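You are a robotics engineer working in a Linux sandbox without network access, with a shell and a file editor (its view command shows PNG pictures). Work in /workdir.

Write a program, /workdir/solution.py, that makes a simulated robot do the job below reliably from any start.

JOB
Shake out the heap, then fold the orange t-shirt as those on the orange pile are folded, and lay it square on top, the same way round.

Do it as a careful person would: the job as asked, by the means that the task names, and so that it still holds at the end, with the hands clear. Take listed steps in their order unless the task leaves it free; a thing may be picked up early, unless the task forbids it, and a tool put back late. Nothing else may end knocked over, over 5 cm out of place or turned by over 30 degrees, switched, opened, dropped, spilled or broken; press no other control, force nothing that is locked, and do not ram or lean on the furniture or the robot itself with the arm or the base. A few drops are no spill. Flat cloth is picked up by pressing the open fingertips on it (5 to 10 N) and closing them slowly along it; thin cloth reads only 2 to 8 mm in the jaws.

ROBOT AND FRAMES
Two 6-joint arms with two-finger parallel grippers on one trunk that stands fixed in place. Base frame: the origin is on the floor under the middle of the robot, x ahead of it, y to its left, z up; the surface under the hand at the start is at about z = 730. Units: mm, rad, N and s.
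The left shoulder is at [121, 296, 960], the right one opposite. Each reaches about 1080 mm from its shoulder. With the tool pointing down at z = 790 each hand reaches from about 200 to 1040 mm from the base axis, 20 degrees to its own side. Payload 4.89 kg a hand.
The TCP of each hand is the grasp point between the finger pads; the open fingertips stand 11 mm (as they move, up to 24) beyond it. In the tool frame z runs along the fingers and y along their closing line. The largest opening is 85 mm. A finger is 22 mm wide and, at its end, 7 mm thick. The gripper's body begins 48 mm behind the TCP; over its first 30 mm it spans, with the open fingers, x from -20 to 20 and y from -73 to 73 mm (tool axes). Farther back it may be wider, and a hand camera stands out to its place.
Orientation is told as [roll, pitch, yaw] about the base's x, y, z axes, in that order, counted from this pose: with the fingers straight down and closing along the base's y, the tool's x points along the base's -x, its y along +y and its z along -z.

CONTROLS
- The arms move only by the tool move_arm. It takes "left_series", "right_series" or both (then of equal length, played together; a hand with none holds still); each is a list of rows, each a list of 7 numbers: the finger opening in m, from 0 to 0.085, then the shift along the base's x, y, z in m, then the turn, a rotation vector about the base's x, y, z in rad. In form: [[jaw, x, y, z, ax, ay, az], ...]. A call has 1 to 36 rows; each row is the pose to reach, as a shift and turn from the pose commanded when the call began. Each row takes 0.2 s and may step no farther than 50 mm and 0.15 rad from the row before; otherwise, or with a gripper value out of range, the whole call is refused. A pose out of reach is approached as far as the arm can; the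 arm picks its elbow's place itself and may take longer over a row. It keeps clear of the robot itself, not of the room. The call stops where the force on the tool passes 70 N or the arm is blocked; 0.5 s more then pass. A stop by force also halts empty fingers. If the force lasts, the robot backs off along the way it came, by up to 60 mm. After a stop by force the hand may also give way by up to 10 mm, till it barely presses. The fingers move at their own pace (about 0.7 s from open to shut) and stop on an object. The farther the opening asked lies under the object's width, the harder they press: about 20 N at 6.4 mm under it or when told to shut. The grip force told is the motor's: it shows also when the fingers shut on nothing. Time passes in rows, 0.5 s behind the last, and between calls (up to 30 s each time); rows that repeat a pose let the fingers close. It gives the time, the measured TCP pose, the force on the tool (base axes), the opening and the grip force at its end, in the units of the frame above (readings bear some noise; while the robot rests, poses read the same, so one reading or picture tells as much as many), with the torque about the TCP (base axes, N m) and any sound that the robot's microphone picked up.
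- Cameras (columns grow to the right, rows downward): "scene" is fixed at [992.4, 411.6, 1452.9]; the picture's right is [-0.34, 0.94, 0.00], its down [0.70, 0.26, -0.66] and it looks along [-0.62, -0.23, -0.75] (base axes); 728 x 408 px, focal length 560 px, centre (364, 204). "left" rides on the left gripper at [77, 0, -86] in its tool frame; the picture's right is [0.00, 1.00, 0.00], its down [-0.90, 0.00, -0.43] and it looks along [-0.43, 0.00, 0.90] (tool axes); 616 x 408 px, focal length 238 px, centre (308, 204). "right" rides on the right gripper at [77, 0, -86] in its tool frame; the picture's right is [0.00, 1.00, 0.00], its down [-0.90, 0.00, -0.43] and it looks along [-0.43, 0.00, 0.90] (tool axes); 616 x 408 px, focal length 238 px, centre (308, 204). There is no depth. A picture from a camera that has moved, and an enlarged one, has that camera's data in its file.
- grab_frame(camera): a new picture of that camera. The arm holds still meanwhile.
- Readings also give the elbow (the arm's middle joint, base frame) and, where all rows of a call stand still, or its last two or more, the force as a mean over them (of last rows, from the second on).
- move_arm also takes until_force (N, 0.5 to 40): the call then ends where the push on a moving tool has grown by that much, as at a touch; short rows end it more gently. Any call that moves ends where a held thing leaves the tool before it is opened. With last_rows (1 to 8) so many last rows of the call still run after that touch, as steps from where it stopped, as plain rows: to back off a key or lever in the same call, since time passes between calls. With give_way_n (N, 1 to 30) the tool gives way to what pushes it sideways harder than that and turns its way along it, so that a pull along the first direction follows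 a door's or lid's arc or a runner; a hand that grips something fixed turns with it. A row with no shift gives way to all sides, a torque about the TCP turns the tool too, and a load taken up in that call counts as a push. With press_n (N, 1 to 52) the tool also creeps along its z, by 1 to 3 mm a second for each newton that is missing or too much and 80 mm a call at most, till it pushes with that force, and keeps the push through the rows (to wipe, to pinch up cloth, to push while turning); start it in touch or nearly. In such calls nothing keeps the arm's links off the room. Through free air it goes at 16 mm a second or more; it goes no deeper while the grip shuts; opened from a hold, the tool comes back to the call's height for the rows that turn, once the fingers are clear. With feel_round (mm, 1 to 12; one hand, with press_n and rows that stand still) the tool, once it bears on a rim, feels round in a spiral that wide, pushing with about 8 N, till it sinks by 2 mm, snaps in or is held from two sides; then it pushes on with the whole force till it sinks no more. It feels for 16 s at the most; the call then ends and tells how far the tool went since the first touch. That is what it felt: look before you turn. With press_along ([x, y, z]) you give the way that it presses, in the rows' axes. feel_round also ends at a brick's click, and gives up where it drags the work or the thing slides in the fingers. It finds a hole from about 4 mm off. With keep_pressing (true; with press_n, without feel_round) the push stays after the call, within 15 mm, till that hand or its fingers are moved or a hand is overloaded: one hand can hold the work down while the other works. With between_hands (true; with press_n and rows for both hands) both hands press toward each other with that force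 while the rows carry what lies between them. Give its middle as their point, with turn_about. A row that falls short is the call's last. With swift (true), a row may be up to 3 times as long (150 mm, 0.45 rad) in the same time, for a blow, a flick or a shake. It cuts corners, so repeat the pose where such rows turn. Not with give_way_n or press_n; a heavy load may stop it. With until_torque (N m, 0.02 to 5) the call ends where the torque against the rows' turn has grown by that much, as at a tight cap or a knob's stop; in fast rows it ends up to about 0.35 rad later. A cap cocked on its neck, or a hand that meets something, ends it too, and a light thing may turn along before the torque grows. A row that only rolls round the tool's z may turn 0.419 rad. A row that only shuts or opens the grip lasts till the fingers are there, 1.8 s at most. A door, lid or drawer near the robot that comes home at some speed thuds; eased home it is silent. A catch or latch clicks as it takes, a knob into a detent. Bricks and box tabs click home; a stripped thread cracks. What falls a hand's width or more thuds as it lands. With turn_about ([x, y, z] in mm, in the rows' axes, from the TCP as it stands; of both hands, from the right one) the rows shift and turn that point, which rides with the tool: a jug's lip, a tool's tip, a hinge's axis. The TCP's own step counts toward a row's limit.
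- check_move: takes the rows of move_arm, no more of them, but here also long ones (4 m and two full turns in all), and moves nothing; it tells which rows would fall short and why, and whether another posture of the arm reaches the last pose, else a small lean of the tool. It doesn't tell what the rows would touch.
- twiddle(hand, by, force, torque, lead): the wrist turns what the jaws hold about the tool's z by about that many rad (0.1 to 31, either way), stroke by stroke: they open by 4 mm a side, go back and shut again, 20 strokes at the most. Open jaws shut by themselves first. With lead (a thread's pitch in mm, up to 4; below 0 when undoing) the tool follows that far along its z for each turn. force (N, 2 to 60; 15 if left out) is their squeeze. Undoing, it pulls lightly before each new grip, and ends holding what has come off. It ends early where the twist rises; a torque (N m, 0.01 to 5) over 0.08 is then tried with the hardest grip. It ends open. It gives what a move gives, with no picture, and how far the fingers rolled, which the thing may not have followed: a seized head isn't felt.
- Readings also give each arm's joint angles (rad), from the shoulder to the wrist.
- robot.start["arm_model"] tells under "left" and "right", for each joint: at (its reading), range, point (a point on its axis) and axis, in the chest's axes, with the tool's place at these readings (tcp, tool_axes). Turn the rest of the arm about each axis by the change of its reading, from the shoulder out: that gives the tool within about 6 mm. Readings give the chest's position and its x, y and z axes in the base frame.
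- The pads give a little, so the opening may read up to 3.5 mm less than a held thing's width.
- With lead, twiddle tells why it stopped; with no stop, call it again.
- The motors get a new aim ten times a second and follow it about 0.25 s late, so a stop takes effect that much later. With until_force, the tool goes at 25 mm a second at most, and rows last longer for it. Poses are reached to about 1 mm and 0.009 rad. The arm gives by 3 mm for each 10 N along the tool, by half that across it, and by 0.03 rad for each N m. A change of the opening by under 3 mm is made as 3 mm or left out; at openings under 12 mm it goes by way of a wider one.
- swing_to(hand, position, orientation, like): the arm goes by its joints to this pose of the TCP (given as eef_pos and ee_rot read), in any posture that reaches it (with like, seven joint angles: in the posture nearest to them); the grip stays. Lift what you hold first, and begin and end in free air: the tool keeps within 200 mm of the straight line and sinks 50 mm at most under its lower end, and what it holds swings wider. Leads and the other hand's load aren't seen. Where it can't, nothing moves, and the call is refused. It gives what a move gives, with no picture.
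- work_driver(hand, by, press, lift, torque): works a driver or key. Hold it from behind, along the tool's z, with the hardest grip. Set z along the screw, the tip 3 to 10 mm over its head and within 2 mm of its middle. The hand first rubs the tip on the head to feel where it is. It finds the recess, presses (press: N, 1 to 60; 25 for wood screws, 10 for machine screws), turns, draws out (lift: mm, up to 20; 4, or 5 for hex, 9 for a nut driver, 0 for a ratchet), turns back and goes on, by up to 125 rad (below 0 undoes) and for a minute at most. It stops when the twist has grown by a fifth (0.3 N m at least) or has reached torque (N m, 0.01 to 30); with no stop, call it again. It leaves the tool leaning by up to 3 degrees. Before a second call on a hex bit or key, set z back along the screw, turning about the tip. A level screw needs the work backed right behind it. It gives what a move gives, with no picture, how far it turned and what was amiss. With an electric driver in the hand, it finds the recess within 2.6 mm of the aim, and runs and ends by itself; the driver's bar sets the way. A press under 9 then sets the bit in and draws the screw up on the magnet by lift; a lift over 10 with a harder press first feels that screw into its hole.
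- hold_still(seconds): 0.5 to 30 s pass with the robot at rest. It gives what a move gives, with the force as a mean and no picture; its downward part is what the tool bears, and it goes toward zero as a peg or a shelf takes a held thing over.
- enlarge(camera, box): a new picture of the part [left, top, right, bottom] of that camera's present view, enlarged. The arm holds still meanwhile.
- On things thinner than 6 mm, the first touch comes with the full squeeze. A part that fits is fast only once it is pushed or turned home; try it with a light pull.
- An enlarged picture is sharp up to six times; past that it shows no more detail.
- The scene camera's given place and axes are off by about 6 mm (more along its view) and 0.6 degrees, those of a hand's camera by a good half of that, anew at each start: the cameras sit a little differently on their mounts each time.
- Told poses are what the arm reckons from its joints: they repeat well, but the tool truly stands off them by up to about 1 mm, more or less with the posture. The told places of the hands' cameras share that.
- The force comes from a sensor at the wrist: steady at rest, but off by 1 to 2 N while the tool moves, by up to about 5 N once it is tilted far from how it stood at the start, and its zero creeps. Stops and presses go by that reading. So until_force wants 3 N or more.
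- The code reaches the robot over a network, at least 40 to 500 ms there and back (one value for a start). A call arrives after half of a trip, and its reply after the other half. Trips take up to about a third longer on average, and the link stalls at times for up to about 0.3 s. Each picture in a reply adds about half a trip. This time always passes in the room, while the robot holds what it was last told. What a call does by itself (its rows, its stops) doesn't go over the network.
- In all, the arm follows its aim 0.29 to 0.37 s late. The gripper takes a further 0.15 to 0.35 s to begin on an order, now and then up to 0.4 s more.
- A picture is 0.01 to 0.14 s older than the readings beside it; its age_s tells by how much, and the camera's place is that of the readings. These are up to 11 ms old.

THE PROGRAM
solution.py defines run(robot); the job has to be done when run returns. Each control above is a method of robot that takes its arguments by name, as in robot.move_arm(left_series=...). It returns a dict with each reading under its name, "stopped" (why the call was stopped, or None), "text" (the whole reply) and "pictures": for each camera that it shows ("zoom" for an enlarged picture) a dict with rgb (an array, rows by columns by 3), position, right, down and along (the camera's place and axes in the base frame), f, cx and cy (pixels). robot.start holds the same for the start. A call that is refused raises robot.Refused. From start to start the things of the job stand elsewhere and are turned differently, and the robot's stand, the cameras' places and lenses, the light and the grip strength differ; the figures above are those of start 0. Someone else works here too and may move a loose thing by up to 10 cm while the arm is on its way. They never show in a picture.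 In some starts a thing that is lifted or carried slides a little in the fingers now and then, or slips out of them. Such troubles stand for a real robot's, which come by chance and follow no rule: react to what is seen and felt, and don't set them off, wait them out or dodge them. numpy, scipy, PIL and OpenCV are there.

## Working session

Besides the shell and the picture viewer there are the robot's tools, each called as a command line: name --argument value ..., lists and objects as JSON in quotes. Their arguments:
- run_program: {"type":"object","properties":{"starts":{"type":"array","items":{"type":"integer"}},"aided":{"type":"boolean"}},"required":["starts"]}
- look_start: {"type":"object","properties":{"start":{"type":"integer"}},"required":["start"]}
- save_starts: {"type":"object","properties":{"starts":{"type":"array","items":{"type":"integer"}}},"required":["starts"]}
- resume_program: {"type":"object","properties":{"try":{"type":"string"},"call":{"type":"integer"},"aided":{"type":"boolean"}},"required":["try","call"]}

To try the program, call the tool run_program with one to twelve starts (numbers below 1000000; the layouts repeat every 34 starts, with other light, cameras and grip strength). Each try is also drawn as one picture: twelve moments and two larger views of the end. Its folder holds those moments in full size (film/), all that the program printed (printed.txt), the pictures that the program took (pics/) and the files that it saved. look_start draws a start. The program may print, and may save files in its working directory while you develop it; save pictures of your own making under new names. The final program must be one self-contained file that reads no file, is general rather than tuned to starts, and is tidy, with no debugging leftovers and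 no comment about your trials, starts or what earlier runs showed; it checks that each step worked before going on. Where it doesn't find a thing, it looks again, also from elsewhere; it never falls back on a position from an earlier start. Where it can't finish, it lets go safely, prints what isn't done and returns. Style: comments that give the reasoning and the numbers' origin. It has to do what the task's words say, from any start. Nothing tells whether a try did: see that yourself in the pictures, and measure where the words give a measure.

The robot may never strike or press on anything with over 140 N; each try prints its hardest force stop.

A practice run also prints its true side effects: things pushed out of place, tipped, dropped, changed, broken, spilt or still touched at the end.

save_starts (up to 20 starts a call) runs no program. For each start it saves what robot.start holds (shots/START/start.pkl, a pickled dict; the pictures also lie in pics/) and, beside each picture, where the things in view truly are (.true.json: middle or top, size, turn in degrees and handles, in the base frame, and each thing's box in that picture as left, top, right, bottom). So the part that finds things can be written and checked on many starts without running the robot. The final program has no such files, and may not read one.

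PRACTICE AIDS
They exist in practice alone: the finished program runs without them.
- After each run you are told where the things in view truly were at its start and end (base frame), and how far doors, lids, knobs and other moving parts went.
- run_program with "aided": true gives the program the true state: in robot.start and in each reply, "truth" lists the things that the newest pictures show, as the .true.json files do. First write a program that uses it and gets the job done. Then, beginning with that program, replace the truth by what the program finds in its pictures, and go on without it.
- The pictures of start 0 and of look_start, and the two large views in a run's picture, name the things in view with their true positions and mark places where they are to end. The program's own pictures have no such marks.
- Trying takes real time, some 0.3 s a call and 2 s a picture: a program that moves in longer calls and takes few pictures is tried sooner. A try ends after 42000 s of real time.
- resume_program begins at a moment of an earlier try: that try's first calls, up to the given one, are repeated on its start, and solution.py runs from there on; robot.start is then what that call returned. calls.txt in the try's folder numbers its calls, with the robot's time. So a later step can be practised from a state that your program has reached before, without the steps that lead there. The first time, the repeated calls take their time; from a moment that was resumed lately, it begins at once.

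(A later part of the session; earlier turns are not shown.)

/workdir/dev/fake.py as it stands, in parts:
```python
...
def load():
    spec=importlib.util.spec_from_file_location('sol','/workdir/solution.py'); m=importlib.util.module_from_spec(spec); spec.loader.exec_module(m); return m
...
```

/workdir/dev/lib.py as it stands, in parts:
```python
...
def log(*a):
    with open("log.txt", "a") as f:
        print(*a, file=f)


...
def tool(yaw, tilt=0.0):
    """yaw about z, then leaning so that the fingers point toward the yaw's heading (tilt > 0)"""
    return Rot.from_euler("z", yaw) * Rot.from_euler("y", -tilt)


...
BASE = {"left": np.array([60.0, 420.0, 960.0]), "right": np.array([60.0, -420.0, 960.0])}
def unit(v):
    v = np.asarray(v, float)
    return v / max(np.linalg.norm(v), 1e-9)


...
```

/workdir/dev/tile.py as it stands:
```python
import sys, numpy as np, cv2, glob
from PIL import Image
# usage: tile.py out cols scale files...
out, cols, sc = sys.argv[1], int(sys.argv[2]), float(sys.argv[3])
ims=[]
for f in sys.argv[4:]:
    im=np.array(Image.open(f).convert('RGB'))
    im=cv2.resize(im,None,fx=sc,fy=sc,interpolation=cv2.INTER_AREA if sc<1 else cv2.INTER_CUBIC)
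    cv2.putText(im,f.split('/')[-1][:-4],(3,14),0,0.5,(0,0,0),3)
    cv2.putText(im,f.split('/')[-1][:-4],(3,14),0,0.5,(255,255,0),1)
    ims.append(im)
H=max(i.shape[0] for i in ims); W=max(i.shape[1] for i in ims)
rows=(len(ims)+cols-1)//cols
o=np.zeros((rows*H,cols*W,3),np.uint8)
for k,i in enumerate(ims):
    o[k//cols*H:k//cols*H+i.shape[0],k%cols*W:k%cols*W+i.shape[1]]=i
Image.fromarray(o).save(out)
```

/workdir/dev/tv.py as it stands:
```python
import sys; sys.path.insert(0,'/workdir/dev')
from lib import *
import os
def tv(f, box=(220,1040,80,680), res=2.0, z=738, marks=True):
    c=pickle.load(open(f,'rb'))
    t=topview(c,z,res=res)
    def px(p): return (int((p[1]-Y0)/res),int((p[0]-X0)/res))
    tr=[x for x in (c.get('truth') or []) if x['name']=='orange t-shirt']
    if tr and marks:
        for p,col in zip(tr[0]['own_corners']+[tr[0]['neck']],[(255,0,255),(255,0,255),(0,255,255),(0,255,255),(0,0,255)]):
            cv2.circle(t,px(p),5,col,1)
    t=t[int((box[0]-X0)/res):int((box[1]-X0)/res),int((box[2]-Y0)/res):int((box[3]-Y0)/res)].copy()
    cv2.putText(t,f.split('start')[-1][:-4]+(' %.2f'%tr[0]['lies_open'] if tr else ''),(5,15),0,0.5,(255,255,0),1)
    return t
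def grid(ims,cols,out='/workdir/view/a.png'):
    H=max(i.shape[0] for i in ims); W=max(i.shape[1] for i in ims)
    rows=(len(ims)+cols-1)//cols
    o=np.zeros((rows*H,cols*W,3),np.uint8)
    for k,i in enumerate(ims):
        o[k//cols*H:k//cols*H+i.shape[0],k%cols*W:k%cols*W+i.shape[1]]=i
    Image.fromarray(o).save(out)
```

```bash
cd /workdir; for s in 0 3 9 10 23 25; do echo == $s; grep -v "^call\|^snap" runs/009_start$s/log.txt | cut -c1-220; done
python -c "
import sys; sys.path.insert(0,'dev')
from tv import *
import glob
for tag,ss in (('a',(0,3,9)),('b',(10,23,25))):
    ims=[]
    for s in ss:
        for k in range(7):
            f='runs/009_start%d/lay%d.pkl'%(s,k)
            ims.append(tv(f,box=(220,900,-80,680),res=2.8) if os.path.exists(f) else np.zeros((10,10,3),np.uint8))
    grid(ims,7,'view/%s.png'%tag)
"
```

```text
== 0
{'c': [588.0, -11.0, 761.0], 'yaw': -98.0, 'x0': 220, 'yc': 344.0, 'edge': 107.08037314085672, 'xn': 345} {'grip': 'mid', 'order': 1, 'k': 0.7, 'half': 'collar', 'carry': 'collar', 'jaw': 40}
state 0 None open 0.18 exposed [False, False, True, False] diam 225.85836269662454 white 4 area 22344.0
state 1 single open 0.47 exposed [True, True, True, True] diam 464.8440598738463 white 592 area 50468.0
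taut at 494.82808879488607 from 443.27049304008494
state 2 ends open 0.52 exposed [True, False, True, True] diam 511.53103522660285 white 2504 area 66780.0
taut at 484.13850106956505 from 402.08269050034966
state 3 sleeves open 0.37 exposed [False, True, True, True] diam 478.0376554205746 white 0 area 20380.0
state 4 single open 0.32 exposed [False, False, True, True] diam 480.33738143101044 white 0 area 39528.0
taut at 490.2921702271239 from 457.0085010150249
state 5 ends open 0.93 exposed [True, True, True, True] diam 514.1984052872976 white 492 area 134968.0
taut at 346.22297018985995 from 301.83074727403107
state 6 hem open 0.94 exposed [True, True, True, True] diam 516.9951643874438 white 8628 area 129576.0
== 3
{'c': [589.0, 0.0, 761.0], 'yaw': -89.0, 'x0': 220, 'yc': 418.0, 'edge': 104.99255778014476, 'xn': 345} {'grip': 'tip', 'order': 1, 'k': 0.5, 'half': 'collar', 'carry': 'fold', 'jaw': 50}
state 0 None open 0.2 exposed [False, False, False, False] diam 230.84193726444076 white 164 area 28028.0
state 1 single open 0.37 exposed [False, False, False, True] diam 454.45791884397835 white 0 area 46840.0
taut at 456.73879842627326 from 430.6470712776299
state 2 ends open 0.73 exposed [True, True, False, True] diam 508.8064465000419 white 2096 area 105108.0
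taut at 325.8131978919871 from 298.96116804695555
state 3 hem open 0.92 exposed [True, True, False, False] diam 492.2154000028849 white 6068 area 136340.0
taut at 318.970969218958 from 290.9013922276756
state 4 hem open 0.85 exposed [False, False, True, False] diam 484.1487374764082 white 0 area 124480.0
flat: length 368.89595603766105 hem 293.1091946698363 axis [ 0.99940106 -0.0346053 ] sleeves [274.26984014 294.55408266] [ 228.12782554 -155.39994334]
sleeve held 3.2
hem held 2.1
sleeve held 3.6
hem held 0.0
half held 0.0
pack 402.50393106459853 196.84325034208547 782.0
   short left [ 815.21750626    3.94864126 1203.19111908] [746.7, 67.1, 1202.2]
== 9
{'c': [579.0, -14.0, 761.0], 'yaw': -81.0, 'x0': 220, 'yc': 418.0, 'edge': 105.82035583616464, 'xn': 345} {'grip': 'mid', 'order': -1, 'k': 0.7, 'half': 'hem', 'carry': 'collar', 'jaw': 50}
state 0 None open 0.2 exposed [False, False, False, False] diam 234.00854685246006 white 104 area 29264.0
state 1 single open 0.36 exposed [False, False, True, False] diam 468.53388351324173 white 3460 area 48912.0
taut at 473.9515391473494 from 445.0372793373607
state 2 ends open 0.72 exposed [True, True, True, True] diam 512.4451190127583 white 2436 area 107028.0
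taut at 333.59552917781724 from 299.89464816831924
state 3 hem open 0.91 exposed [True, True, False, False] diam 505.9209424406149 white 6928 area 141432.0
taut at 429.2193375691506 from 303.7738961793788
state 4 hem open 0.53 exposed [False, False, False, True] diam 493.9635614091388 white 0 area 79024.0
state 5 single open 0.54 exposed [False, True, False, False] diam 489.9387716847892 white 0 area 76812.0
taut at 541.7435935324587 from 467.41913739169905
state 6 ends open 0.72 exposed [False, False, True, True] diam 490.1346753699436 white 0 area 108352.0
== 10
{'c': [583.0, 38.0, 761.0], 'yaw': -94.0, 'x0': 220, 'yc': 444.0, 'edge': 148.7905792552577, 'xn': 345} {'grip': 'tip', 'order': -1, 'k': 0.7, 'half': 'collar', 'carry': 'collar', 'jaw': 55}
state 0 None open 0.18 exposed [False, False, True, False] diam 221.27810555949722 white 0 area 26492.0
state 1 single open 0.4 exposed [False, False, True, False] diam 469.5955706775778 white 0 area 56660.0
taut at 463.7582982918254 from 445.89744336562416
state 2 ends open 0.49 exposed [False, False, True, False] diam 470.83330383480734 white 4172 area 72156.0
state 3 single open 0.45 exposed [False, False, True, False] diam 473.93248464311876 white 2760 area 64788.0
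taut at 507.2047336000895 from 451.8052013866153
state 4 ends open 0.5 exposed [False, False, True, True] diam 510.31754819915807 white 0 area 73616.0
taut at 439.1407031235599 from 380.4750845981902
state 5 sleeves open 0.62 exposed [False, False, False, True] diam 447.915170540137 white 72 area 93992.0
state 6 single open 0.39 exposed [False, False, False, True] diam 479.88748681331543 white 0 area 58136.0
== 23
{'c': [633.0, 20.0, 761.0], 'yaw': -96.0, 'x0': 270, 'yc': 403.0, 'edge': 134.5003533357661, 'xn': 345} {'grip': 'mid', 'order': 1, 'k': 0.9, 'half': 'hem', 'carry': 'collar', 'jaw': 40}
state 0 None open 0.2 exposed [True, False, False, False] diam 224.58851261807672 white 36 area 24620.0
state 1 single open 0.43 exposed [False, True, False, False] diam 424.40075400498523 white 1112 area 62968.0
state 2 single open 0.51 exposed [False, False, False, True] diam 478.7525456851378 white 24 area 72292.0
taut at 525.8990221624421 from 455.3824107275115
state 3 ends open 0.72 exposed [False, False, True, True] diam 481.0155922628704 white 0 area 104764.0
taut at 496.41965098129265 from 454.6333577730521
state 4 sleeves open 0.71 exposed [True, True, True, True] diam 507.61008658221124 white 0 area 103392.0
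taut at 326.09526414307646 from 292.13560207547454
state 5 hem open 0.9 exposed [True, False, True, True] diam 501.60143540464475 white 0 area 134544.0
flat: length 394.1388968571529 hem 305.3686296920494 axis [0.99909932 0.04243279] sleeves [301.78200109 293.74291618] [ 235.90702368 -236.17705052]
sleeve held 4.1
hem held 0.0
sleeve held 3.7
hem held 0.0
half held 3.1
pack 200.6222301930707 214.8642174618143 763.0
carry held 3.1
== 25
{'c': [662.0, -84.0, 761.0], 'yaw': -105.0, 'x0': 320, 'yc': 302.0, 'edge': 45.527143684251385, 'xn': 390} {'grip': 'mid', 'order': 1, 'k': 0.5, 'half': 'collar', 'carry': 'collar', 'jaw': 50}
state 0 None open 0.2 exposed [False, False, False, False] diam 229.26840166058645 white 156 area 28012.0
state 1 single open 0.4 exposed [False, True, False, False] diam 471.1857383240711 white 0 area 58148.0
taut at 495.26085124817956 from 447.640257349582
state 2 ends open 0.66 exposed [False, True, True, False] diam 477.51439768869795 white 3968 area 101272.0
state 3 single open 0.59 exposed [False, True, False, True] diam 522.1877057151002 white 5672 area 88548.0
taut at 540.5447413692808 from 498.4151783403069
state 4 ends open 0.61 exposed [False, True, True, False] diam 512.0976469385502 white 0 area 93228.0
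state 5 single open 0.4 exposed [False, True, False, True] diam 508.0354318352215 white 0 area 59580.0
taut at 538.675211593908 from 483.6656903275236
state 6 ends open 0.59 exposed [False, True, True, True] diam 526.6421935242181 white 0 area 90292.0
```

View /workdir/view/a.png

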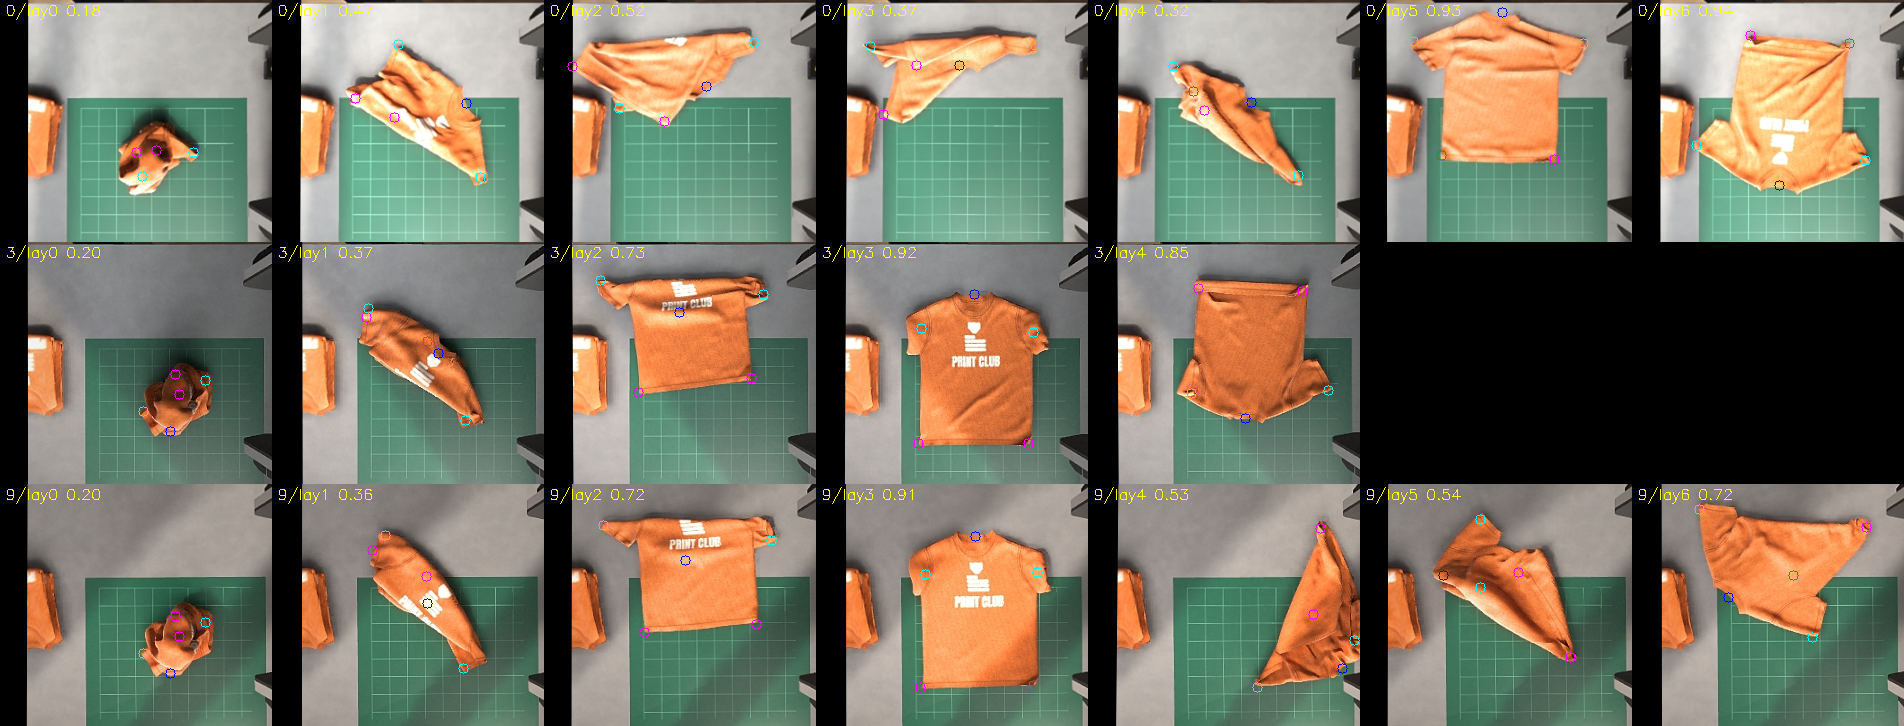

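View /workdir/view/b.png

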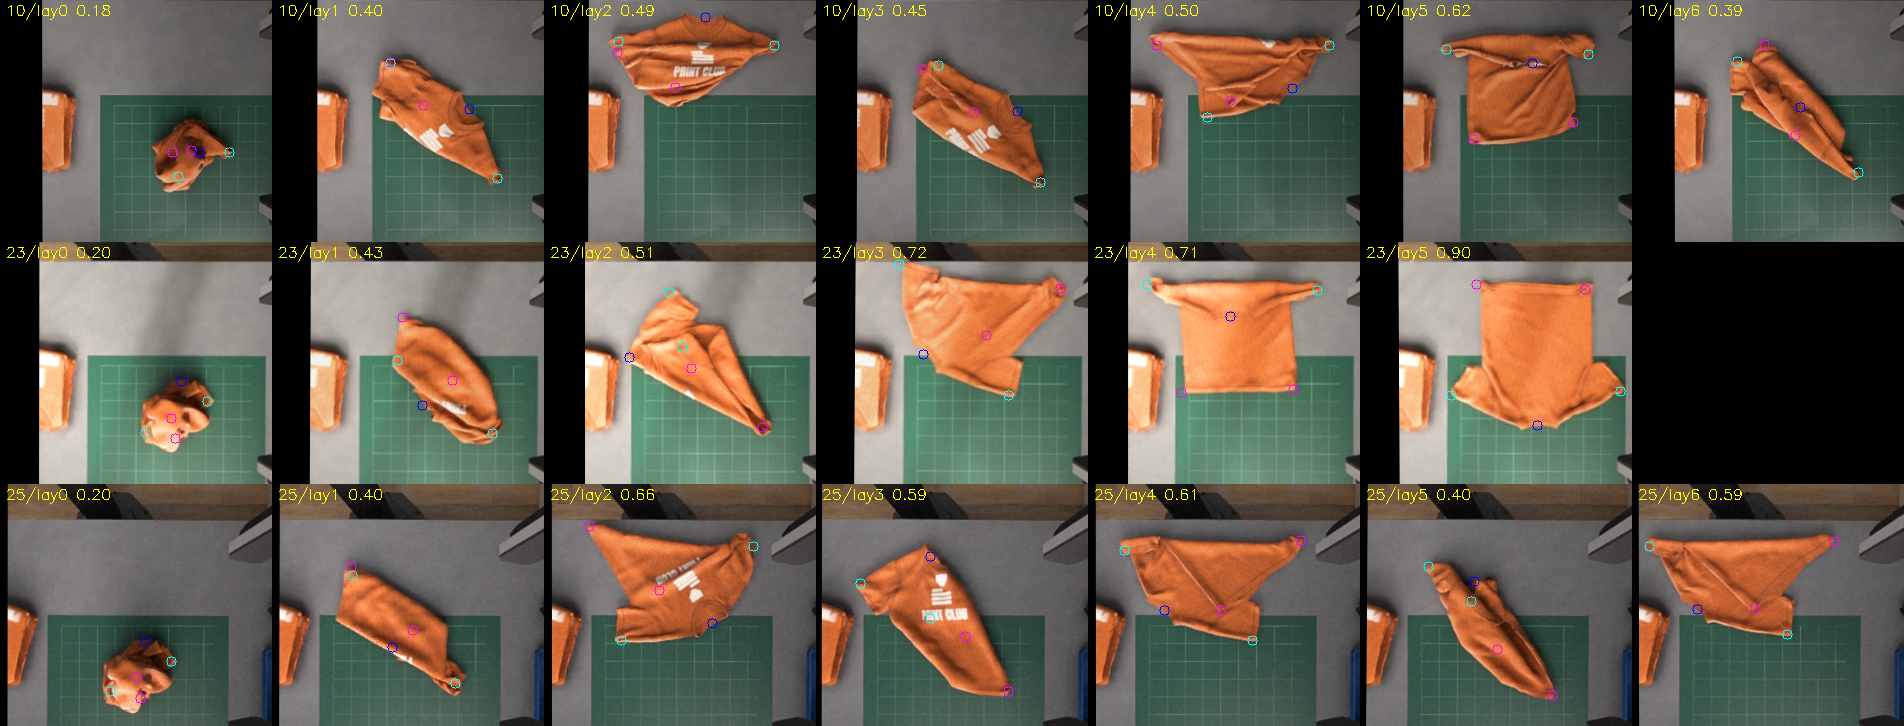

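```bash
cd /workdir; python -c "
import sys; sys.path.insert(0,'dev')
from tv import *
ims=[]
for s,ns in ((3,('lay4z','side1z','side0z','packz')),(23,('lay5z','side1z','side0z','packz'))):
    for n in ns: ims.append(tv('runs/009_start%d/%s.pkl'%(s,n),box=(280,820,100,660),res=1.2))
grid(ims,4)
"; grep -v "^snap" runs/009_start23/log.txt | cut -c1-190 | tail -62
```

```text
call 22 t=70.1 real 85.5 None l [345.4, 584.7, 762.9] o=36.4 F=[1.1, -0.2, 0.8] r [345.6, 73.2, 765.0] o=36.0 F=[0.2, 0.4, 0.9]
call 23 t=72.3 real 18.1 None l [600.1, 566.8, 1226.4] o=85.3 F=[0.2, -0.9, 0.5] r [400.2, -165.9, 999.6] o=39.1 F=[0.0, -0.4, -0.1]
state 3 ends open 0.72 exposed [False, False, True, True] diam 481.0155922628704 white 0 area 104764.0
call 26 t=76.3 real 10.4 None l [640.6, 453.4, 760.8] o=40.1 F=[0.7, -0.2, 0.3] r [289.5, 161.3, 763.2] o=39.1 F=[0.2, 0.1, 0.3]
call 27 t=83.8 real 183.2 None r [290.7, 162.3, 755.9] o=3.7 F=[0.9, 0.1, 7.3] l [640.0, 453.3, 756.5] o=3.7 F=[-0.4, -0.3, 5.5]
call 28 t=87.2 real 87.9 None l [700.9, 549.1, 1122.2] o=3.7 F=[0.3, -0.4, 0.0] r [699.7, 108.7, 1123.0] o=3.1 F=[-0.5, 0.3, -0.6]
call 29 t=90.6 real 67.8 stopped in row 7 (right hand): the force on the tool changed by as much as was asked; the commanded pose now lies on the row's line, as far along as the tool got r [
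taut at 496.41965098129265 from 454.6333577730521
call 30 t=93.5 real 59.7 None l [715.0, 569.4, 1122.5] o=3.7 F=[0.6, -1.4, -0.3] r [714.7, 88.5, 1124.4] o=3.7 F=[0.3, 1.8, 0.2]
call 32 t=97.9 real 80.7 None l [346.0, 569.7, 763.3] o=36.4 F=[1.1, 0.1, 0.7] r [344.2, 88.8, 765.2] o=36.4 F=[0.3, 0.0, 0.6]
call 33 t=100.2 real 16.5 None l [600.3, 566.4, 1226.6] o=85.3 F=[-0.1, -1.1, 0.3] r [399.2, -165.0, 999.4] o=39.4 F=[0.3, 0.1, -0.3]
state 4 sleeves open 0.71 exposed [True, True, True, True] diam 507.61008658221124 white 0 area 103392.0
call 36 t=104.1 real 14.7 None l [624.6, 483.7, 760.4] o=40.5 F=[0.4, -0.2, 1.2] r [632.9, 190.6, 762.5] o=39.4 F=[0.7, 0.1, 1.0]
call 37 t=111.9 real 181.1 None r [632.8, 191.3, 755.9] o=2.7 F=[-1.4, 2.1, 6.9] l [623.9, 483.3, 756.3] o=4.4 F=[0.2, -3.4, 6.1]
call 38 t=114.8 real 60.5 None l [700.3, 528.6, 1232.0] o=4.1 F=[0.7, -0.4, -0.1] r [700.1, 249.3, 1231.0] o=2.7 F=[0.6, 0.0, -2.6]
call 39 t=118.0 real 57.0 stopped in row 6 (right hand): the force on the tool changed by as much as was asked; the commanded pose now lies on the row's line, as far along as the tool got r 
taut at 326.09526414307646 from 292.13560207547454
call 40 t=121.5 real 66.5 None l [829.7, 545.3, 1232.4] o=4.1 F=[0.5, -0.7, -0.6] r [829.5, 233.9, 1235.7] o=2.7 F=[-0.4, 1.6, -4.3]
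call 42 t=126.8 real 121.4 None l [345.3, 545.4, 763.1] o=36.0 F=[1.4, -0.4, 0.2] r [344.8, 233.4, 766.7] o=36.0 F=[-0.1, 0.4, 0.2]
call 43 t=129.5 real 31.8 None l [600.1, 567.2, 1227.0] o=85.3 F=[-0.1, -1.9, 0.0] r [399.3, -165.2, 1000.7] o=38.8 F=[0.1, -0.4, 0.3]
state 5 hem open 0.9 exposed [True, False, True, True] diam 501.60143540464475 white 0 area 134544.0
flat: length 394.1388968571529 hem 305.3686296920494 axis [0.99909932 0.04243279] sleeves [301.78200109 293.74291618] [ 235.90702368 -236.17705052]
call 46 t=132.7 real 13.6 None l [611.8, 625.0, 760.9] o=40.1 F=[0.5, -1.0, 0.9]
call 47 t=140.6 real 166.5 None l [612.8, 625.3, 756.5] o=4.1 F=[-0.8, -0.7, 7.3]
call 48 t=143.4 real 58.9 None l [622.2, 368.2, 767.9] o=4.1 F=[0.7, 0.3, 1.2]
sleeve held 4.1
call 49 t=144.9 real 36.6 None l [622.9, 368.3, 768.1] o=29.9 F=[0.8, 0.0, 0.5]
call 50 t=146.0 real 26.1 None l [622.5, 368.7, 837.8] o=29.9 F=[0.4, 0.3, -0.3]
call 51 t=148.2 real 20.1 None l [371.0, 540.3, 761.5] o=40.1 F=[1.1, -0.6, 0.4]
call 52 t=150.8 real 49.6 None l [371.9, 539.7, 756.5] o=0.0 F=[0.5, -1.6, 6.4]
call 53 t=153.2 real 30.9 None l [376.2, 433.5, 767.6] o=0.0 F=[0.2, -0.2, 0.6]
hem held 0.0
call 54 t=154.6 real 22.1 None l [376.2, 433.6, 767.6] o=29.9 F=[0.5, -0.2, 0.7]
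call 55 t=156.5 real 14.2 None l [599.2, 567.4, 1227.1] o=85.3 F=[0.1, -1.5, 1.0] r [399.5, -165.1, 1000.5] o=38.8 F=[-0.1, 0.1, 0.4]
call 58 t=160.0 real 12.6 None l [625.1, 196.5, 761.6] o=40.5 F=[0.9, -0.3, 0.7]
call 59 t=164.1 real 77.5 None l [625.5, 196.5, 756.9] o=3.7 F=[0.9, 0.5, 5.4]
call 60 t=166.7 real 57.5 None l [614.3, 446.7, 767.8] o=3.7 F=[0.5, -0.7, 1.7]
sleeve held 3.7
call 61 t=168.2 real 30.9 None l [614.3, 446.6, 767.8] o=29.6 F=[0.2, -0.5, 0.7]
call 62 t=169.3 real 19.1 None l [614.2, 446.1, 837.2] o=29.6 F=[1.2, -0.8, 0.4]
call 63 t=171.5 real 4.3 None l [355.6, 255.7, 761.6] o=40.5 F=[0.3, -0.1, 0.5]
call 64 t=174.8 real 6.6 stopped in row 6 (left hand): the force on the tool passed its limit at 70 N (the readings are from after the stop); the commanded pose is now the measured one l [35
call 65 t=177.1 real 13.9 None l [351.6, 363.6, 770.0] o=0.0 F=[1.5, -0.3, 0.3]
hem held 0.0
call 66 t=178.8 real 25.9 None l [351.6, 363.6, 769.9] o=29.9 F=[1.4, -0.4, 0.3]
call 67 t=180.7 real 18.6 None l [599.8, 566.9, 1230.1] o=85.3 F=[-0.6, -1.4, 0.6] r [399.8, -165.2, 1000.5] o=38.8 F=[0.3, -0.2, -0.2]
call 70 t=182.5 real 2.2 None l [600.1, 567.6, 1229.6] o=85.3 F=[0.8, -1.7, 0.5] r [399.5, -165.5, 1000.5] o=38.8 F=[0.5, 0.0, 0.1]
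call 72 t=185.2 real 4.5 None l [357.1, 428.8, 771.6] o=39.4 F=[1.2, 0.2, 0.7]
call 73 t=193.1 real 133.6 None l [357.9, 428.8, 757.7] o=3.1 F=[0.4, 1.5, 6.7]
call 74 t=196.8 real 86.0 None l [728.1, 443.8, 777.5] o=3.1 F=[0.3, -0.4, 0.6]
half held 3.1
call 75 t=198.5 real 34.7 None l [728.0, 443.9, 777.6] o=29.9 F=[0.2, -0.4, 0.5]
call 76 t=201.0 real 34.4 None l [599.3, 567.1, 1227.8] o=85.3 F=[0.4, -1.6, 0.1] r [399.4, -165.5, 1000.5] o=38.8 F=[-0.4, -0.1, 0.2]
pack 200.6222301930707 214.8642174618143 763.0
call 79 t=204.7 real 15.5 None l [719.9, 428.6, 784.5] o=40.1 F=[-0.1, -0.5, 0.3]
call 80 t=214.0 real 226.2 None l [720.6, 429.1, 760.3] o=3.7 F=[1.5, -0.2, 6.5]
call 81 t=221.1 real 207.2 None l [507.9, 32.3, 1005.0] o=3.1 F=[1.0, 0.0, -0.3]
carry held 3.1
call 83 t=224.5 real 111.3 None l [714.2, 11.1, 804.7] o=3.7 F=[-1.1, 0.1, 2.4]
call 84 t=226.2 real 40.9 None l [714.7, 11.0, 804.5] o=39.4 F=[1.0, -0.4, 0.2]
call 85 t=227.5 real 22.1 None l [714.7, 11.1, 884.3] o=39.4 F=[0.5, 0.0, 0.1]
call 86 t=229.6 real 10.1 None l [692.3, 49.7, 1045.9] o=84.7 F=[0.5, -1.2, 0.8]
```

View /workdir/view/a.png

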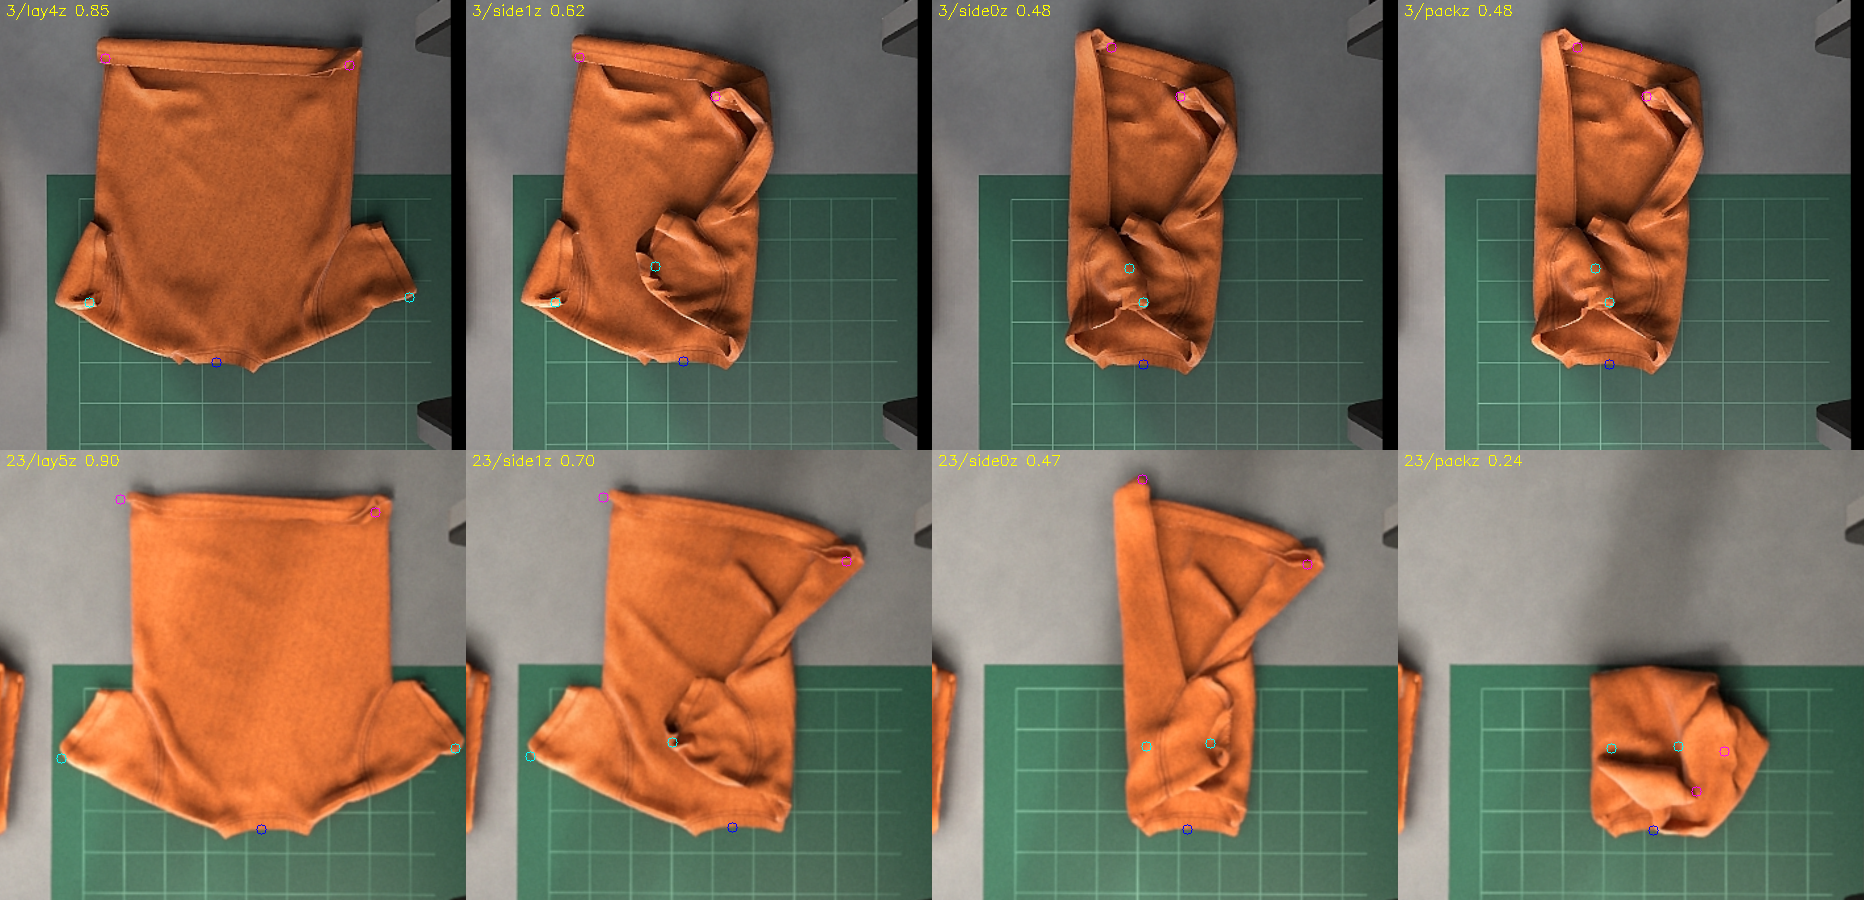

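```bash
cd /workdir; grep -B2 -A1 "70 N" runs/009_start23/log.txt runs/009_start3/log.txt | cut -c1-330; for s in 0 3 9 10 23 25; do python - <<E
import re
t0=0;o=[]
L=[l for l in open('runs/009_start$s/log.txt') if l.startswith('call')]
tot=0
for l in L:
    t=float(re.search(r't=([\d.]+)',l)[1]); r=float(re.search(r'real ([\d.]+)',l)[1]); tot+=r
    m=re.findall(r'\[[\d.-]+, [\d.-]+, ([\d.]+)\] o=([\d.]+) F=\[.*?, .*?, ([\d.-]+)\]',l)
    if m and float(m[0][2])>4.5 and float(m[0][0])<790: o.append('%.1fs'%(t-t0)+str([(float(a),float(b)) for a,b,c in m]))
    t0=t
print($s,'real',round(tot),'sim',t0,*o)
E
done; ls runs/009_start23/film; python dev/tile.py view/a.png 3 0.9 runs/009_start23/pics/*scene.png; ls runs/009_start23/pics | head -60
```

```text
runs/009_start23/log.txt-call 62 t=169.3 real 19.1 None l [614.2, 446.1, 837.2] o=29.6 F=[1.2, -0.8, 0.4]
runs/009_start23/log.txt-call 63 t=171.5 real 4.3 None l [355.6, 255.7, 761.6] o=40.5 F=[0.3, -0.1, 0.5]
runs/009_start23/log.txt:call 64 t=174.8 real 6.6 stopped in row 6 (left hand): the force on the tool passed its limit at 70 N (the readings are from after the stop); the commanded pose is now the measured one l [355.6, 256.1, 754.1] o=0.0 F=[-0.9, -0.5, 8.8]
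runs/009_start23/log.txt-call 65 t=177.1 real 13.9 None l [351.6, 363.6, 770.0] o=0.0 F=[1.5, -0.3, 0.3]
--
runs/009_start3/log.txt-call 56 t=132.4 real 18.8 None l [639.8, 358.7, 836.9] o=29.6 F=[-0.4, 0.3, 0.6]
runs/009_start3/log.txt-call 57 t=134.4 real 11.1 None l [367.1, 235.3, 760.7] o=39.5 F=[-0.4, 0.3, 0.9]
runs/009_start3/log.txt:call 58 t=137.8 real 14.2 stopped in row 6 (left hand): the force on the tool passed its limit at 70 N (the readings are from after the stop); the commanded pose is now the measured one l [367.3, 235.0, 753.5] o=0.0 F=[-0.3, -0.2, 0.4]
runs/009_start3/log.txt-call 59 t=139.9 real 23.9 None l [371.2, 332.7, 770.5] o=0.0 F=[-0.5, -0.7, 0.5]
0 real 3409 sim 152.1 7.4s[(759.8, 4.4)] 7.6s[(759.5, 3.1), (759.5, 4.0)] 7.4s[(758.0, 3.1), (756.5, 3.6)] 7.2s[(757.9, 4.4)] 7.4s[(757.1, 4.4), (757.8, 4.4)] 7.4s[(756.2, 3.6), (756.3, 2.3)]
3 real 3231 sim 166.3 3.1s[(756.8, 2.1)] 7.5s[(757.8, 3.6), (757.3, 4.0)] 7.3s[(756.0, 2.5), (755.9, 2.9)] 3.9s[(757.8, 2.1), (755.8, 3.2)] 4.1s[(756.2, 3.2)] 7.2s[(756.9, 2.1)] 8.0s[(758.3, 4.0)]
9 real 3216 sim 153.5 7.3s[(757.8, 4.2)] 7.7s[(755.8, 2.7), (757.8, 4.2)] 7.4s[(755.8, 2.7), (756.2, 3.0)] 7.4s[(757.2, 0.0), (756.6, 3.0)] 2.6s[(756.3, 1.9)] 7.4s[(757.4, 3.4), (757.3, 4.2)]
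10 real 3547 sim 152.3 7.6s[(759.8, 3.9)] 7.5s[(760.0, 4.5), (759.4, 3.6)] 7.6s[(759.4, 4.5)] 7.7s[(758.0, 2.0), (759.5, 3.9)] 7.9s[(757.4, 3.1), (760.7, 5.9)] 7.4s[(758.5, 3.6)]
23 real 4495 sim 229.6 3.5s[(760.0, 4.4)] 7.5s[(756.5, 3.7)] 9.1s[(755.7, 3.1), (756.3, 3.7)] 7.5s[(755.9, 3.7), (756.5, 3.7)] 7.8s[(755.9, 2.7), (756.3, 4.4)] 7.9s[(756.5, 4.1)] 2.6s[(756.5, 0.0)] 4.1s[(756.9, 3.7)] 3.3s[(754.1, 0.0)] 7.9s[(757.7, 3.1)] 9.3s[(760.3, 3.7)]
25 real 3102 sim 143.5 7.1s[(760.8, 3.7)] 7.3s[(758.5, 4.4), (757.3, 3.1)] 7.3s[(756.8, 3.1)] 7.5s[(755.3, 3.1), (756.0, 3.1)] 7.3s[(756.7, 3.1)] 7.3s[(756.8, 2.7), (756.3, 4.1)]
00_0s.png
01_24s.png
02_39s.png
03_63s.png
04_72s.png
05_94s.png
06_112s.png
07_129s.png
08_148s.png
09_177s.png
10_205s.png
11_230s.png
000_left.json
000_left.png
000_right.json
000_right.png
000_scene.json
000_scene.png
002_left.json
002_left.png
003_zoom.json
003_zoom.png
010_left.json
010_left.png
011_zoom.json
011_zoom.png
019_left.json
019_left.png
020_zoom.json
020_zoom.png
029_scene.json
029_scene.png
033_left.json
033_left.png
034_zoom.json
034_zoom.png
042_scene.json
042_scene.png
046_left.json
046_left.png
047_zoom.json
047_zoom.png
055_scene.json
055_scene.png
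059_left.json
059_left.png
060_zoom.json
060_zoom.png
074_left.json
074_left.png
075_zoom.json
075_zoom.png
088_left.json
088_left.png
089_zoom.json
089_zoom.png
091_left.json
091_left.png
098_left.json
098_left.png
099_zoom.json
099_zoom.png
105_scene.json
105_scene.png
110_left.json
110_left.png
```

View /workdir/runs/009_start23/film.png

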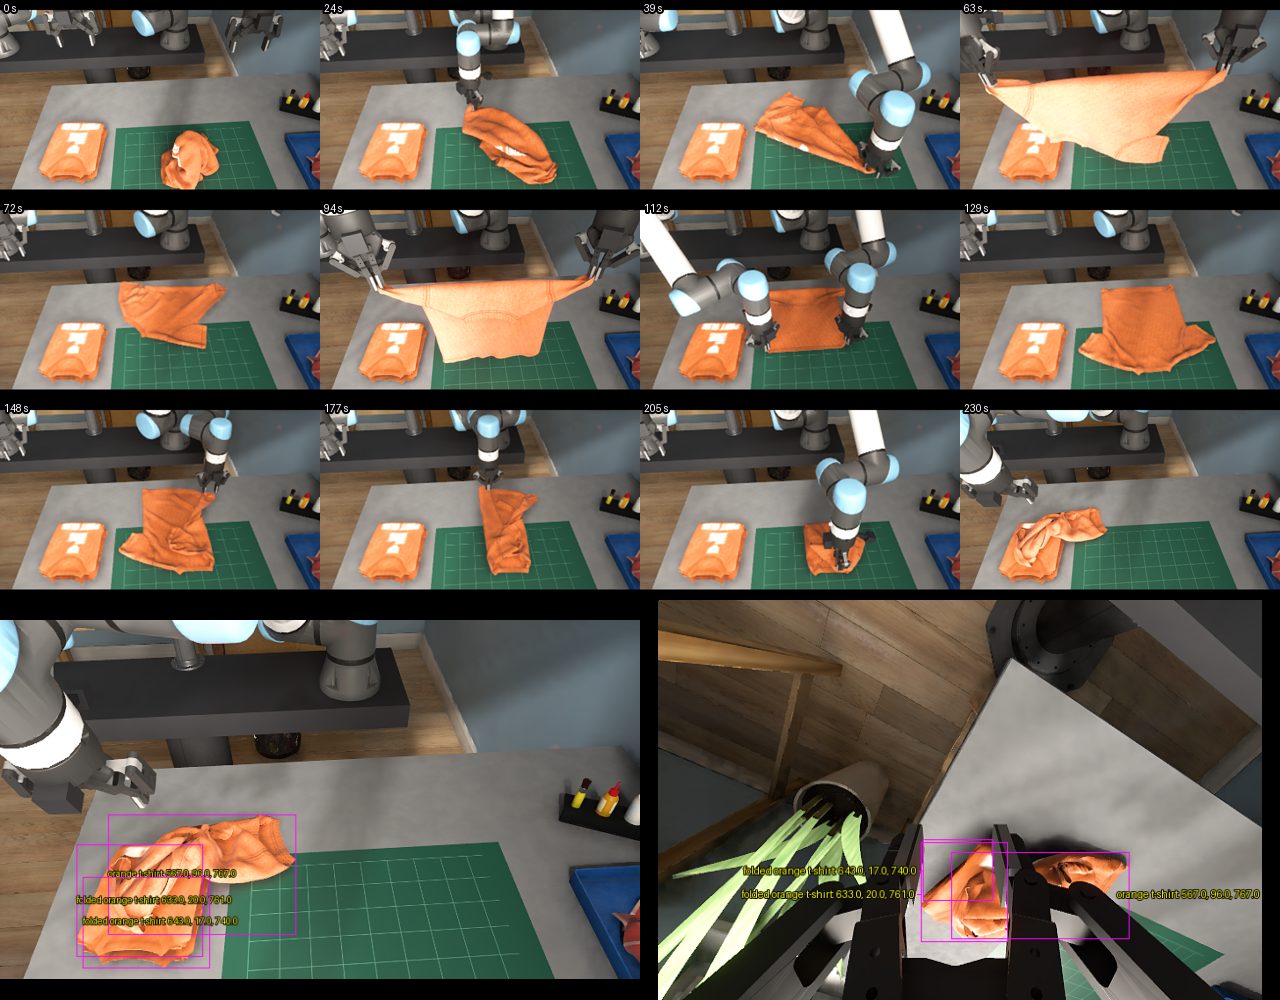

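```bash
cd /workdir; cat dev/e5.py | head -70; cat > dev/caps2.py <<'E'
import sys; sys.path.insert(0,'/workdir/dev')
from lib import *
import glob,re
def body(hand,pos,rot,jaw=0):
    z=rot.apply([0,0,-1.0]); pos=np.asarray(pos,float); up_=np.array([0,0,1.])
    S0=BASE[hand]; W2=pos-242*z; d=W2-S0; r=max(math.hypot(d[0],d[1]),135)
    sg=1 if hand=='left' else -1
    head=math.atan2(d[1],d[0])+math.asin(134/r)*sg
    f=np.array([math.cos(head),math.sin(head),0]); a=sg*np.array([f[1],-f[0],0])
    n=unit(np.cross([-f[1],f[0],0],z)); W1=W2+100*n
    u,v=(W1-S0)@f,W1[2]-S0[2]; L=min(math.hypot(u,v),816.9)
    el=math.atan2(v,u)+math.acos(np.clip((425**2+L*L-392**2)/(2*425*L),-1,1))
    g=math.cos(el)*f+math.sin(el)*up_; E=S0+425*g
    F=W1-127*a; k=unit(F-E-7*a)
    cam=pos+rot.apply([-77,0,86.]); y=rot.apply([0,1.,0])
    return dict(base=(S0-100*up_,S0+20*up_,60),sh=(S0+38*a,S0+158*a,60),upper=(S0+138*a,S0+138*a+400*g,50),elbow=(E+27*a,E+147*a,55),fore=(E+7*a+10*k,E+7*a+390*k,38),
      w1=(F-20*a,F+120*a,40),w2=(W1+10*n,W1-110*n,40),w3=(W2-20*z,W2+100*z,40),tool=(W2+100*z,pos-100*z,40),jaw=(pos-75*z-35*y,pos-75*z+35*y,20),tip=(pos-50*z,pos+10*z,12),cam=(cam,cam,20))
def gaps(A,B):
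    a=np.array([[v[0],v[1]] for v in A.values()]); b=np.array([[v[0],v[1]] for v in B.values()])
    t=np.linspace(0,1,15)[None,:,None]; P=a[:,:1]+t*(a[:,1:]-a[:,:1])
    e=b[:,1]-b[:,0]; D=P[:,:,None]-b[:,0]
    s=np.clip((D*e).sum(-1)/np.maximum((e*e).sum(-1),1e-9),0,1)
    return np.linalg.norm(D-s[...,None]*e,axis=-1).min(1)-np.array([v[2] for v in A.values()])[:,None]-np.array([v[2] for v in B.values()])
if __name__=='__main__':
    D=[d for f in glob.glob('runs/008*/probe.pkl') for d in pickle.load(open(f,'rb'))]
    names=list(body('left',[500,400,800],tool(0)))
    from collections import defaultdict
    by=defaultdict(list); own=defaultdict(list)
    for d in D:
        m=re.search(r'\(row (\d+): ([^;]*); short by ([\d.]+)',d['text'])
        if not m or int(m[1])<3: continue
        k=int(m[1])-1; p=d['path'][k]-unit(d['path'][k]-d['path'][k-1])*min(float(m[3]),10)
        B=body(d['o'],p,Rot.from_rotvec(d['r']))
        if 'other arm' in m[2]:
            G=gaps(body(d['h'],d['hp'],Rot.from_rotvec(d['hr'])),B); i,j=np.unravel_index(G.argmin(),G.shape)
            by[tuple(sorted((names[i],names[j])))].append(round(G.min()))
        elif 'body' in m[2]:
            G=gaps(B,B)[:4,5:]; i,j=np.unravel_index(G.argmin(),G.shape); own[(names[i],names[5+j])].append(round(G.min()))
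    for k,v in sorted(by.items()): print(k,len(v),np.percentile(v,[0,25,50,75,100]).round())
    print('own')
    for k,v in sorted(own.items()): print(k,len(v),np.percentile(v,[0,25,50,75,100]).round())
E
python dev/caps2.py
```

```text
import re
def run(robot):
    b = Bot(robot)
    rng = np.random.default_rng(int(robot.start["left_eef_pos"][0] * 10))
    data = []
    def rr(h, p, big=0.5):
        while True:
            r = lean(h, p, Rot.from_rotvec([*(rng.normal(0, big / 2, 2) * (rng.random() < 0.5)), 0]) * tool(rng.uniform(-2, 2)))
            s, head = arm_slack(h, p, r)
            y = r.apply([0, 1., 0])
            if abs(wrap(math.atan2(y[1], y[0]) - math.pi / 2 - head)) < 2.5:
                return r
    park = {"left": [450, 600, 1050], "right": [400, -350, 1050]}
    for rep in range(16):
        h = HANDS[rep % 2]; o = HANDS[1 - rep % 2]
        fly(b, {k: (b.pos[k] * [1, 1, 0] + [0, 0, 1050],) for k in HANDS}, {k: (park[k], tool(0), 0) for k in HANDS}, step=140, turn=0.4)
        while True:
            p = np.array([rng.uniform(330, 900), rng.uniform(0, 560) if h == "left" else rng.uniform(-100, 400), rng.choice([810, 900, 1100])])
            if p[2] < 850 and p[0] > 430: p[2] = 900
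            if arm_slack(h, p, lean(h, p, tool(0)))[0] > 20 and np.linalg.norm(p[:2] - BASE[h][:2]) < 980: break
        fly(b, {h: ([p[0], p[1], 1050], rr(h, p), rng.choice([0, 40]))}, {h: (p,)}, step=140, turn=0.4)
        for k in range(10):
            z = rng.choice([766, 800, 900, 1100]) if rng.random() < 0.4 else p[2]
            if k < 8:
                f = rng.choice([1.0, 1.0, rng.uniform(0.2, 1.1)])
                tgt = BASE[h] + f * (p - BASE[h]); tgt[2] = z
                a = (math.pi / 2 if o == "left" else -math.pi / 2) + rng.normal(0, 0.5)
                src = tgt + 330 * np.array([math.cos(a), math.sin(a), 0])
            else:
                tgt = BASE[o] + [0, 0, z - 960]; a = rng.uniform(-1.2, 1.2)
                src = tgt + 450 * np.array([math.cos(a), math.sin(a), 0])
            r = rr(o, (src + tgt) / 2)
            jaw = rng.choice([0, 40])
            path = [(src + (tgt - src) * i / 33, r, jaw) for i in range(34)]
            try:
                t = robot.check_move(**series(b, {o: path}))["text"]
            except robot.Refused as e:
                t = "refused " + str(e)
            data.append(dict(h=h, hp=np.array(b.last[h + "_eef_pos"]), hr=rpy(*b.last[h + "_ee_rot"]).as_rotvec(), hj=b.jaw[h], elbow=b.last[h + "_elbow"], o=o, path=np.array([q[0] for q in path]), r=r.as_rotvec(), jaw=jaw, text=t))
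    pickle.dump(data, open("probe.pkl", "wb"))
('cam', 'cam') 6 [-29. -21. -14. -11.  -9.]
('cam', 'elbow') 3 [35. 36. 38. 42. 46.]
('cam', 'jaw') 8 [-26. -20. -18. -14. -10.]
('cam', 'sh') 2 [ 3.  6.  8. 10. 13.]
('cam', 'tip') 1 [7. 7. 7. 7. 7.]
('cam', 'tool') 28 [-48. -41. -31. -24. -14.]
('cam', 'upper') 2 [12. 15. 18. 20. 23.]
('cam', 'w2') 7 [-10.  -6.   0.   4.   8.]
('cam', 'w3') 16 [-13.  -5.   0.   3.  12.]
('elbow', 'elbow') 2 [73. 74. 76. 77. 78.]
('elbow', 'w2') 6 [31. 34. 36. 42. 46.]
('elbow', 'w3') 3 [26. 32. 39. 41. 43.]
('fore', 'tool') 1 [18. 18. 18. 18. 18.]
('fore', 'w2') 2 [ 1.  8. 14. 21. 28.]
('fore', 'w3') 1 [8. 8. 8. 8. 8.]
('jaw', 'jaw') 22 [-39. -34. -26. -22.  -8.]
('jaw', 'sh') 4 [ 9. 10. 13. 16. 21.]
('jaw', 'tool') 27 [-40. -32. -25. -18.  -9.]
('jaw', 'upper') 1 [8. 8. 8. 8. 8.]
('jaw', 'w2') 6 [ 4. 11. 12. 13. 16.]
('jaw', 'w3') 13 [-14.  -5.   6.  14.  20.]
('tip', 'upper') 1 [3. 3. 3. 3. 3.]
('tip', 'w2') 4 [ 8.  8.  8.  9. 12.]
('tip', 'w3') 13 [ 1.  8.  9. 13. 25.]
('tool', 'tool') 9 [-38. -35. -31. -31. -25.]
('tool', 'w2') 4 [ 0.  2.  4.  8. 18.]
('tool', 'w3') 1 [15. 15. 15. 15. 15.]
('upper', 'w2') 10 [-9. -0.  8. 30. 48.]
('upper', 'w3') 7 [-4.  2.  3.  5. 54.]
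('w1', 'w2') 4 [19. 22. 26. 29. 33.]
('w2', 'w2') 68 [-12.  -9.  -7.  -3.   8.]
('w2', 'w3') 31 [-9. -4.  1.  6. 14.]
('w3', 'w3') 4 [4. 4. 5. 6. 6.]
own
('base', 'tip') 4 [20. 46. 60. 68. 72.]
('base', 'w1') 7 [34. 35. 37. 39. 52.]
('sh', 'cam') 34 [ 1. 14. 18. 21. 67.]
('sh', 'jaw') 20 [19. 30. 34. 36. 56.]
('sh', 'tip') 12 [ 39.  78. 103. 112. 126.]
('upper', 'w2') 28 [31. 32. 36. 40. 91.]
```

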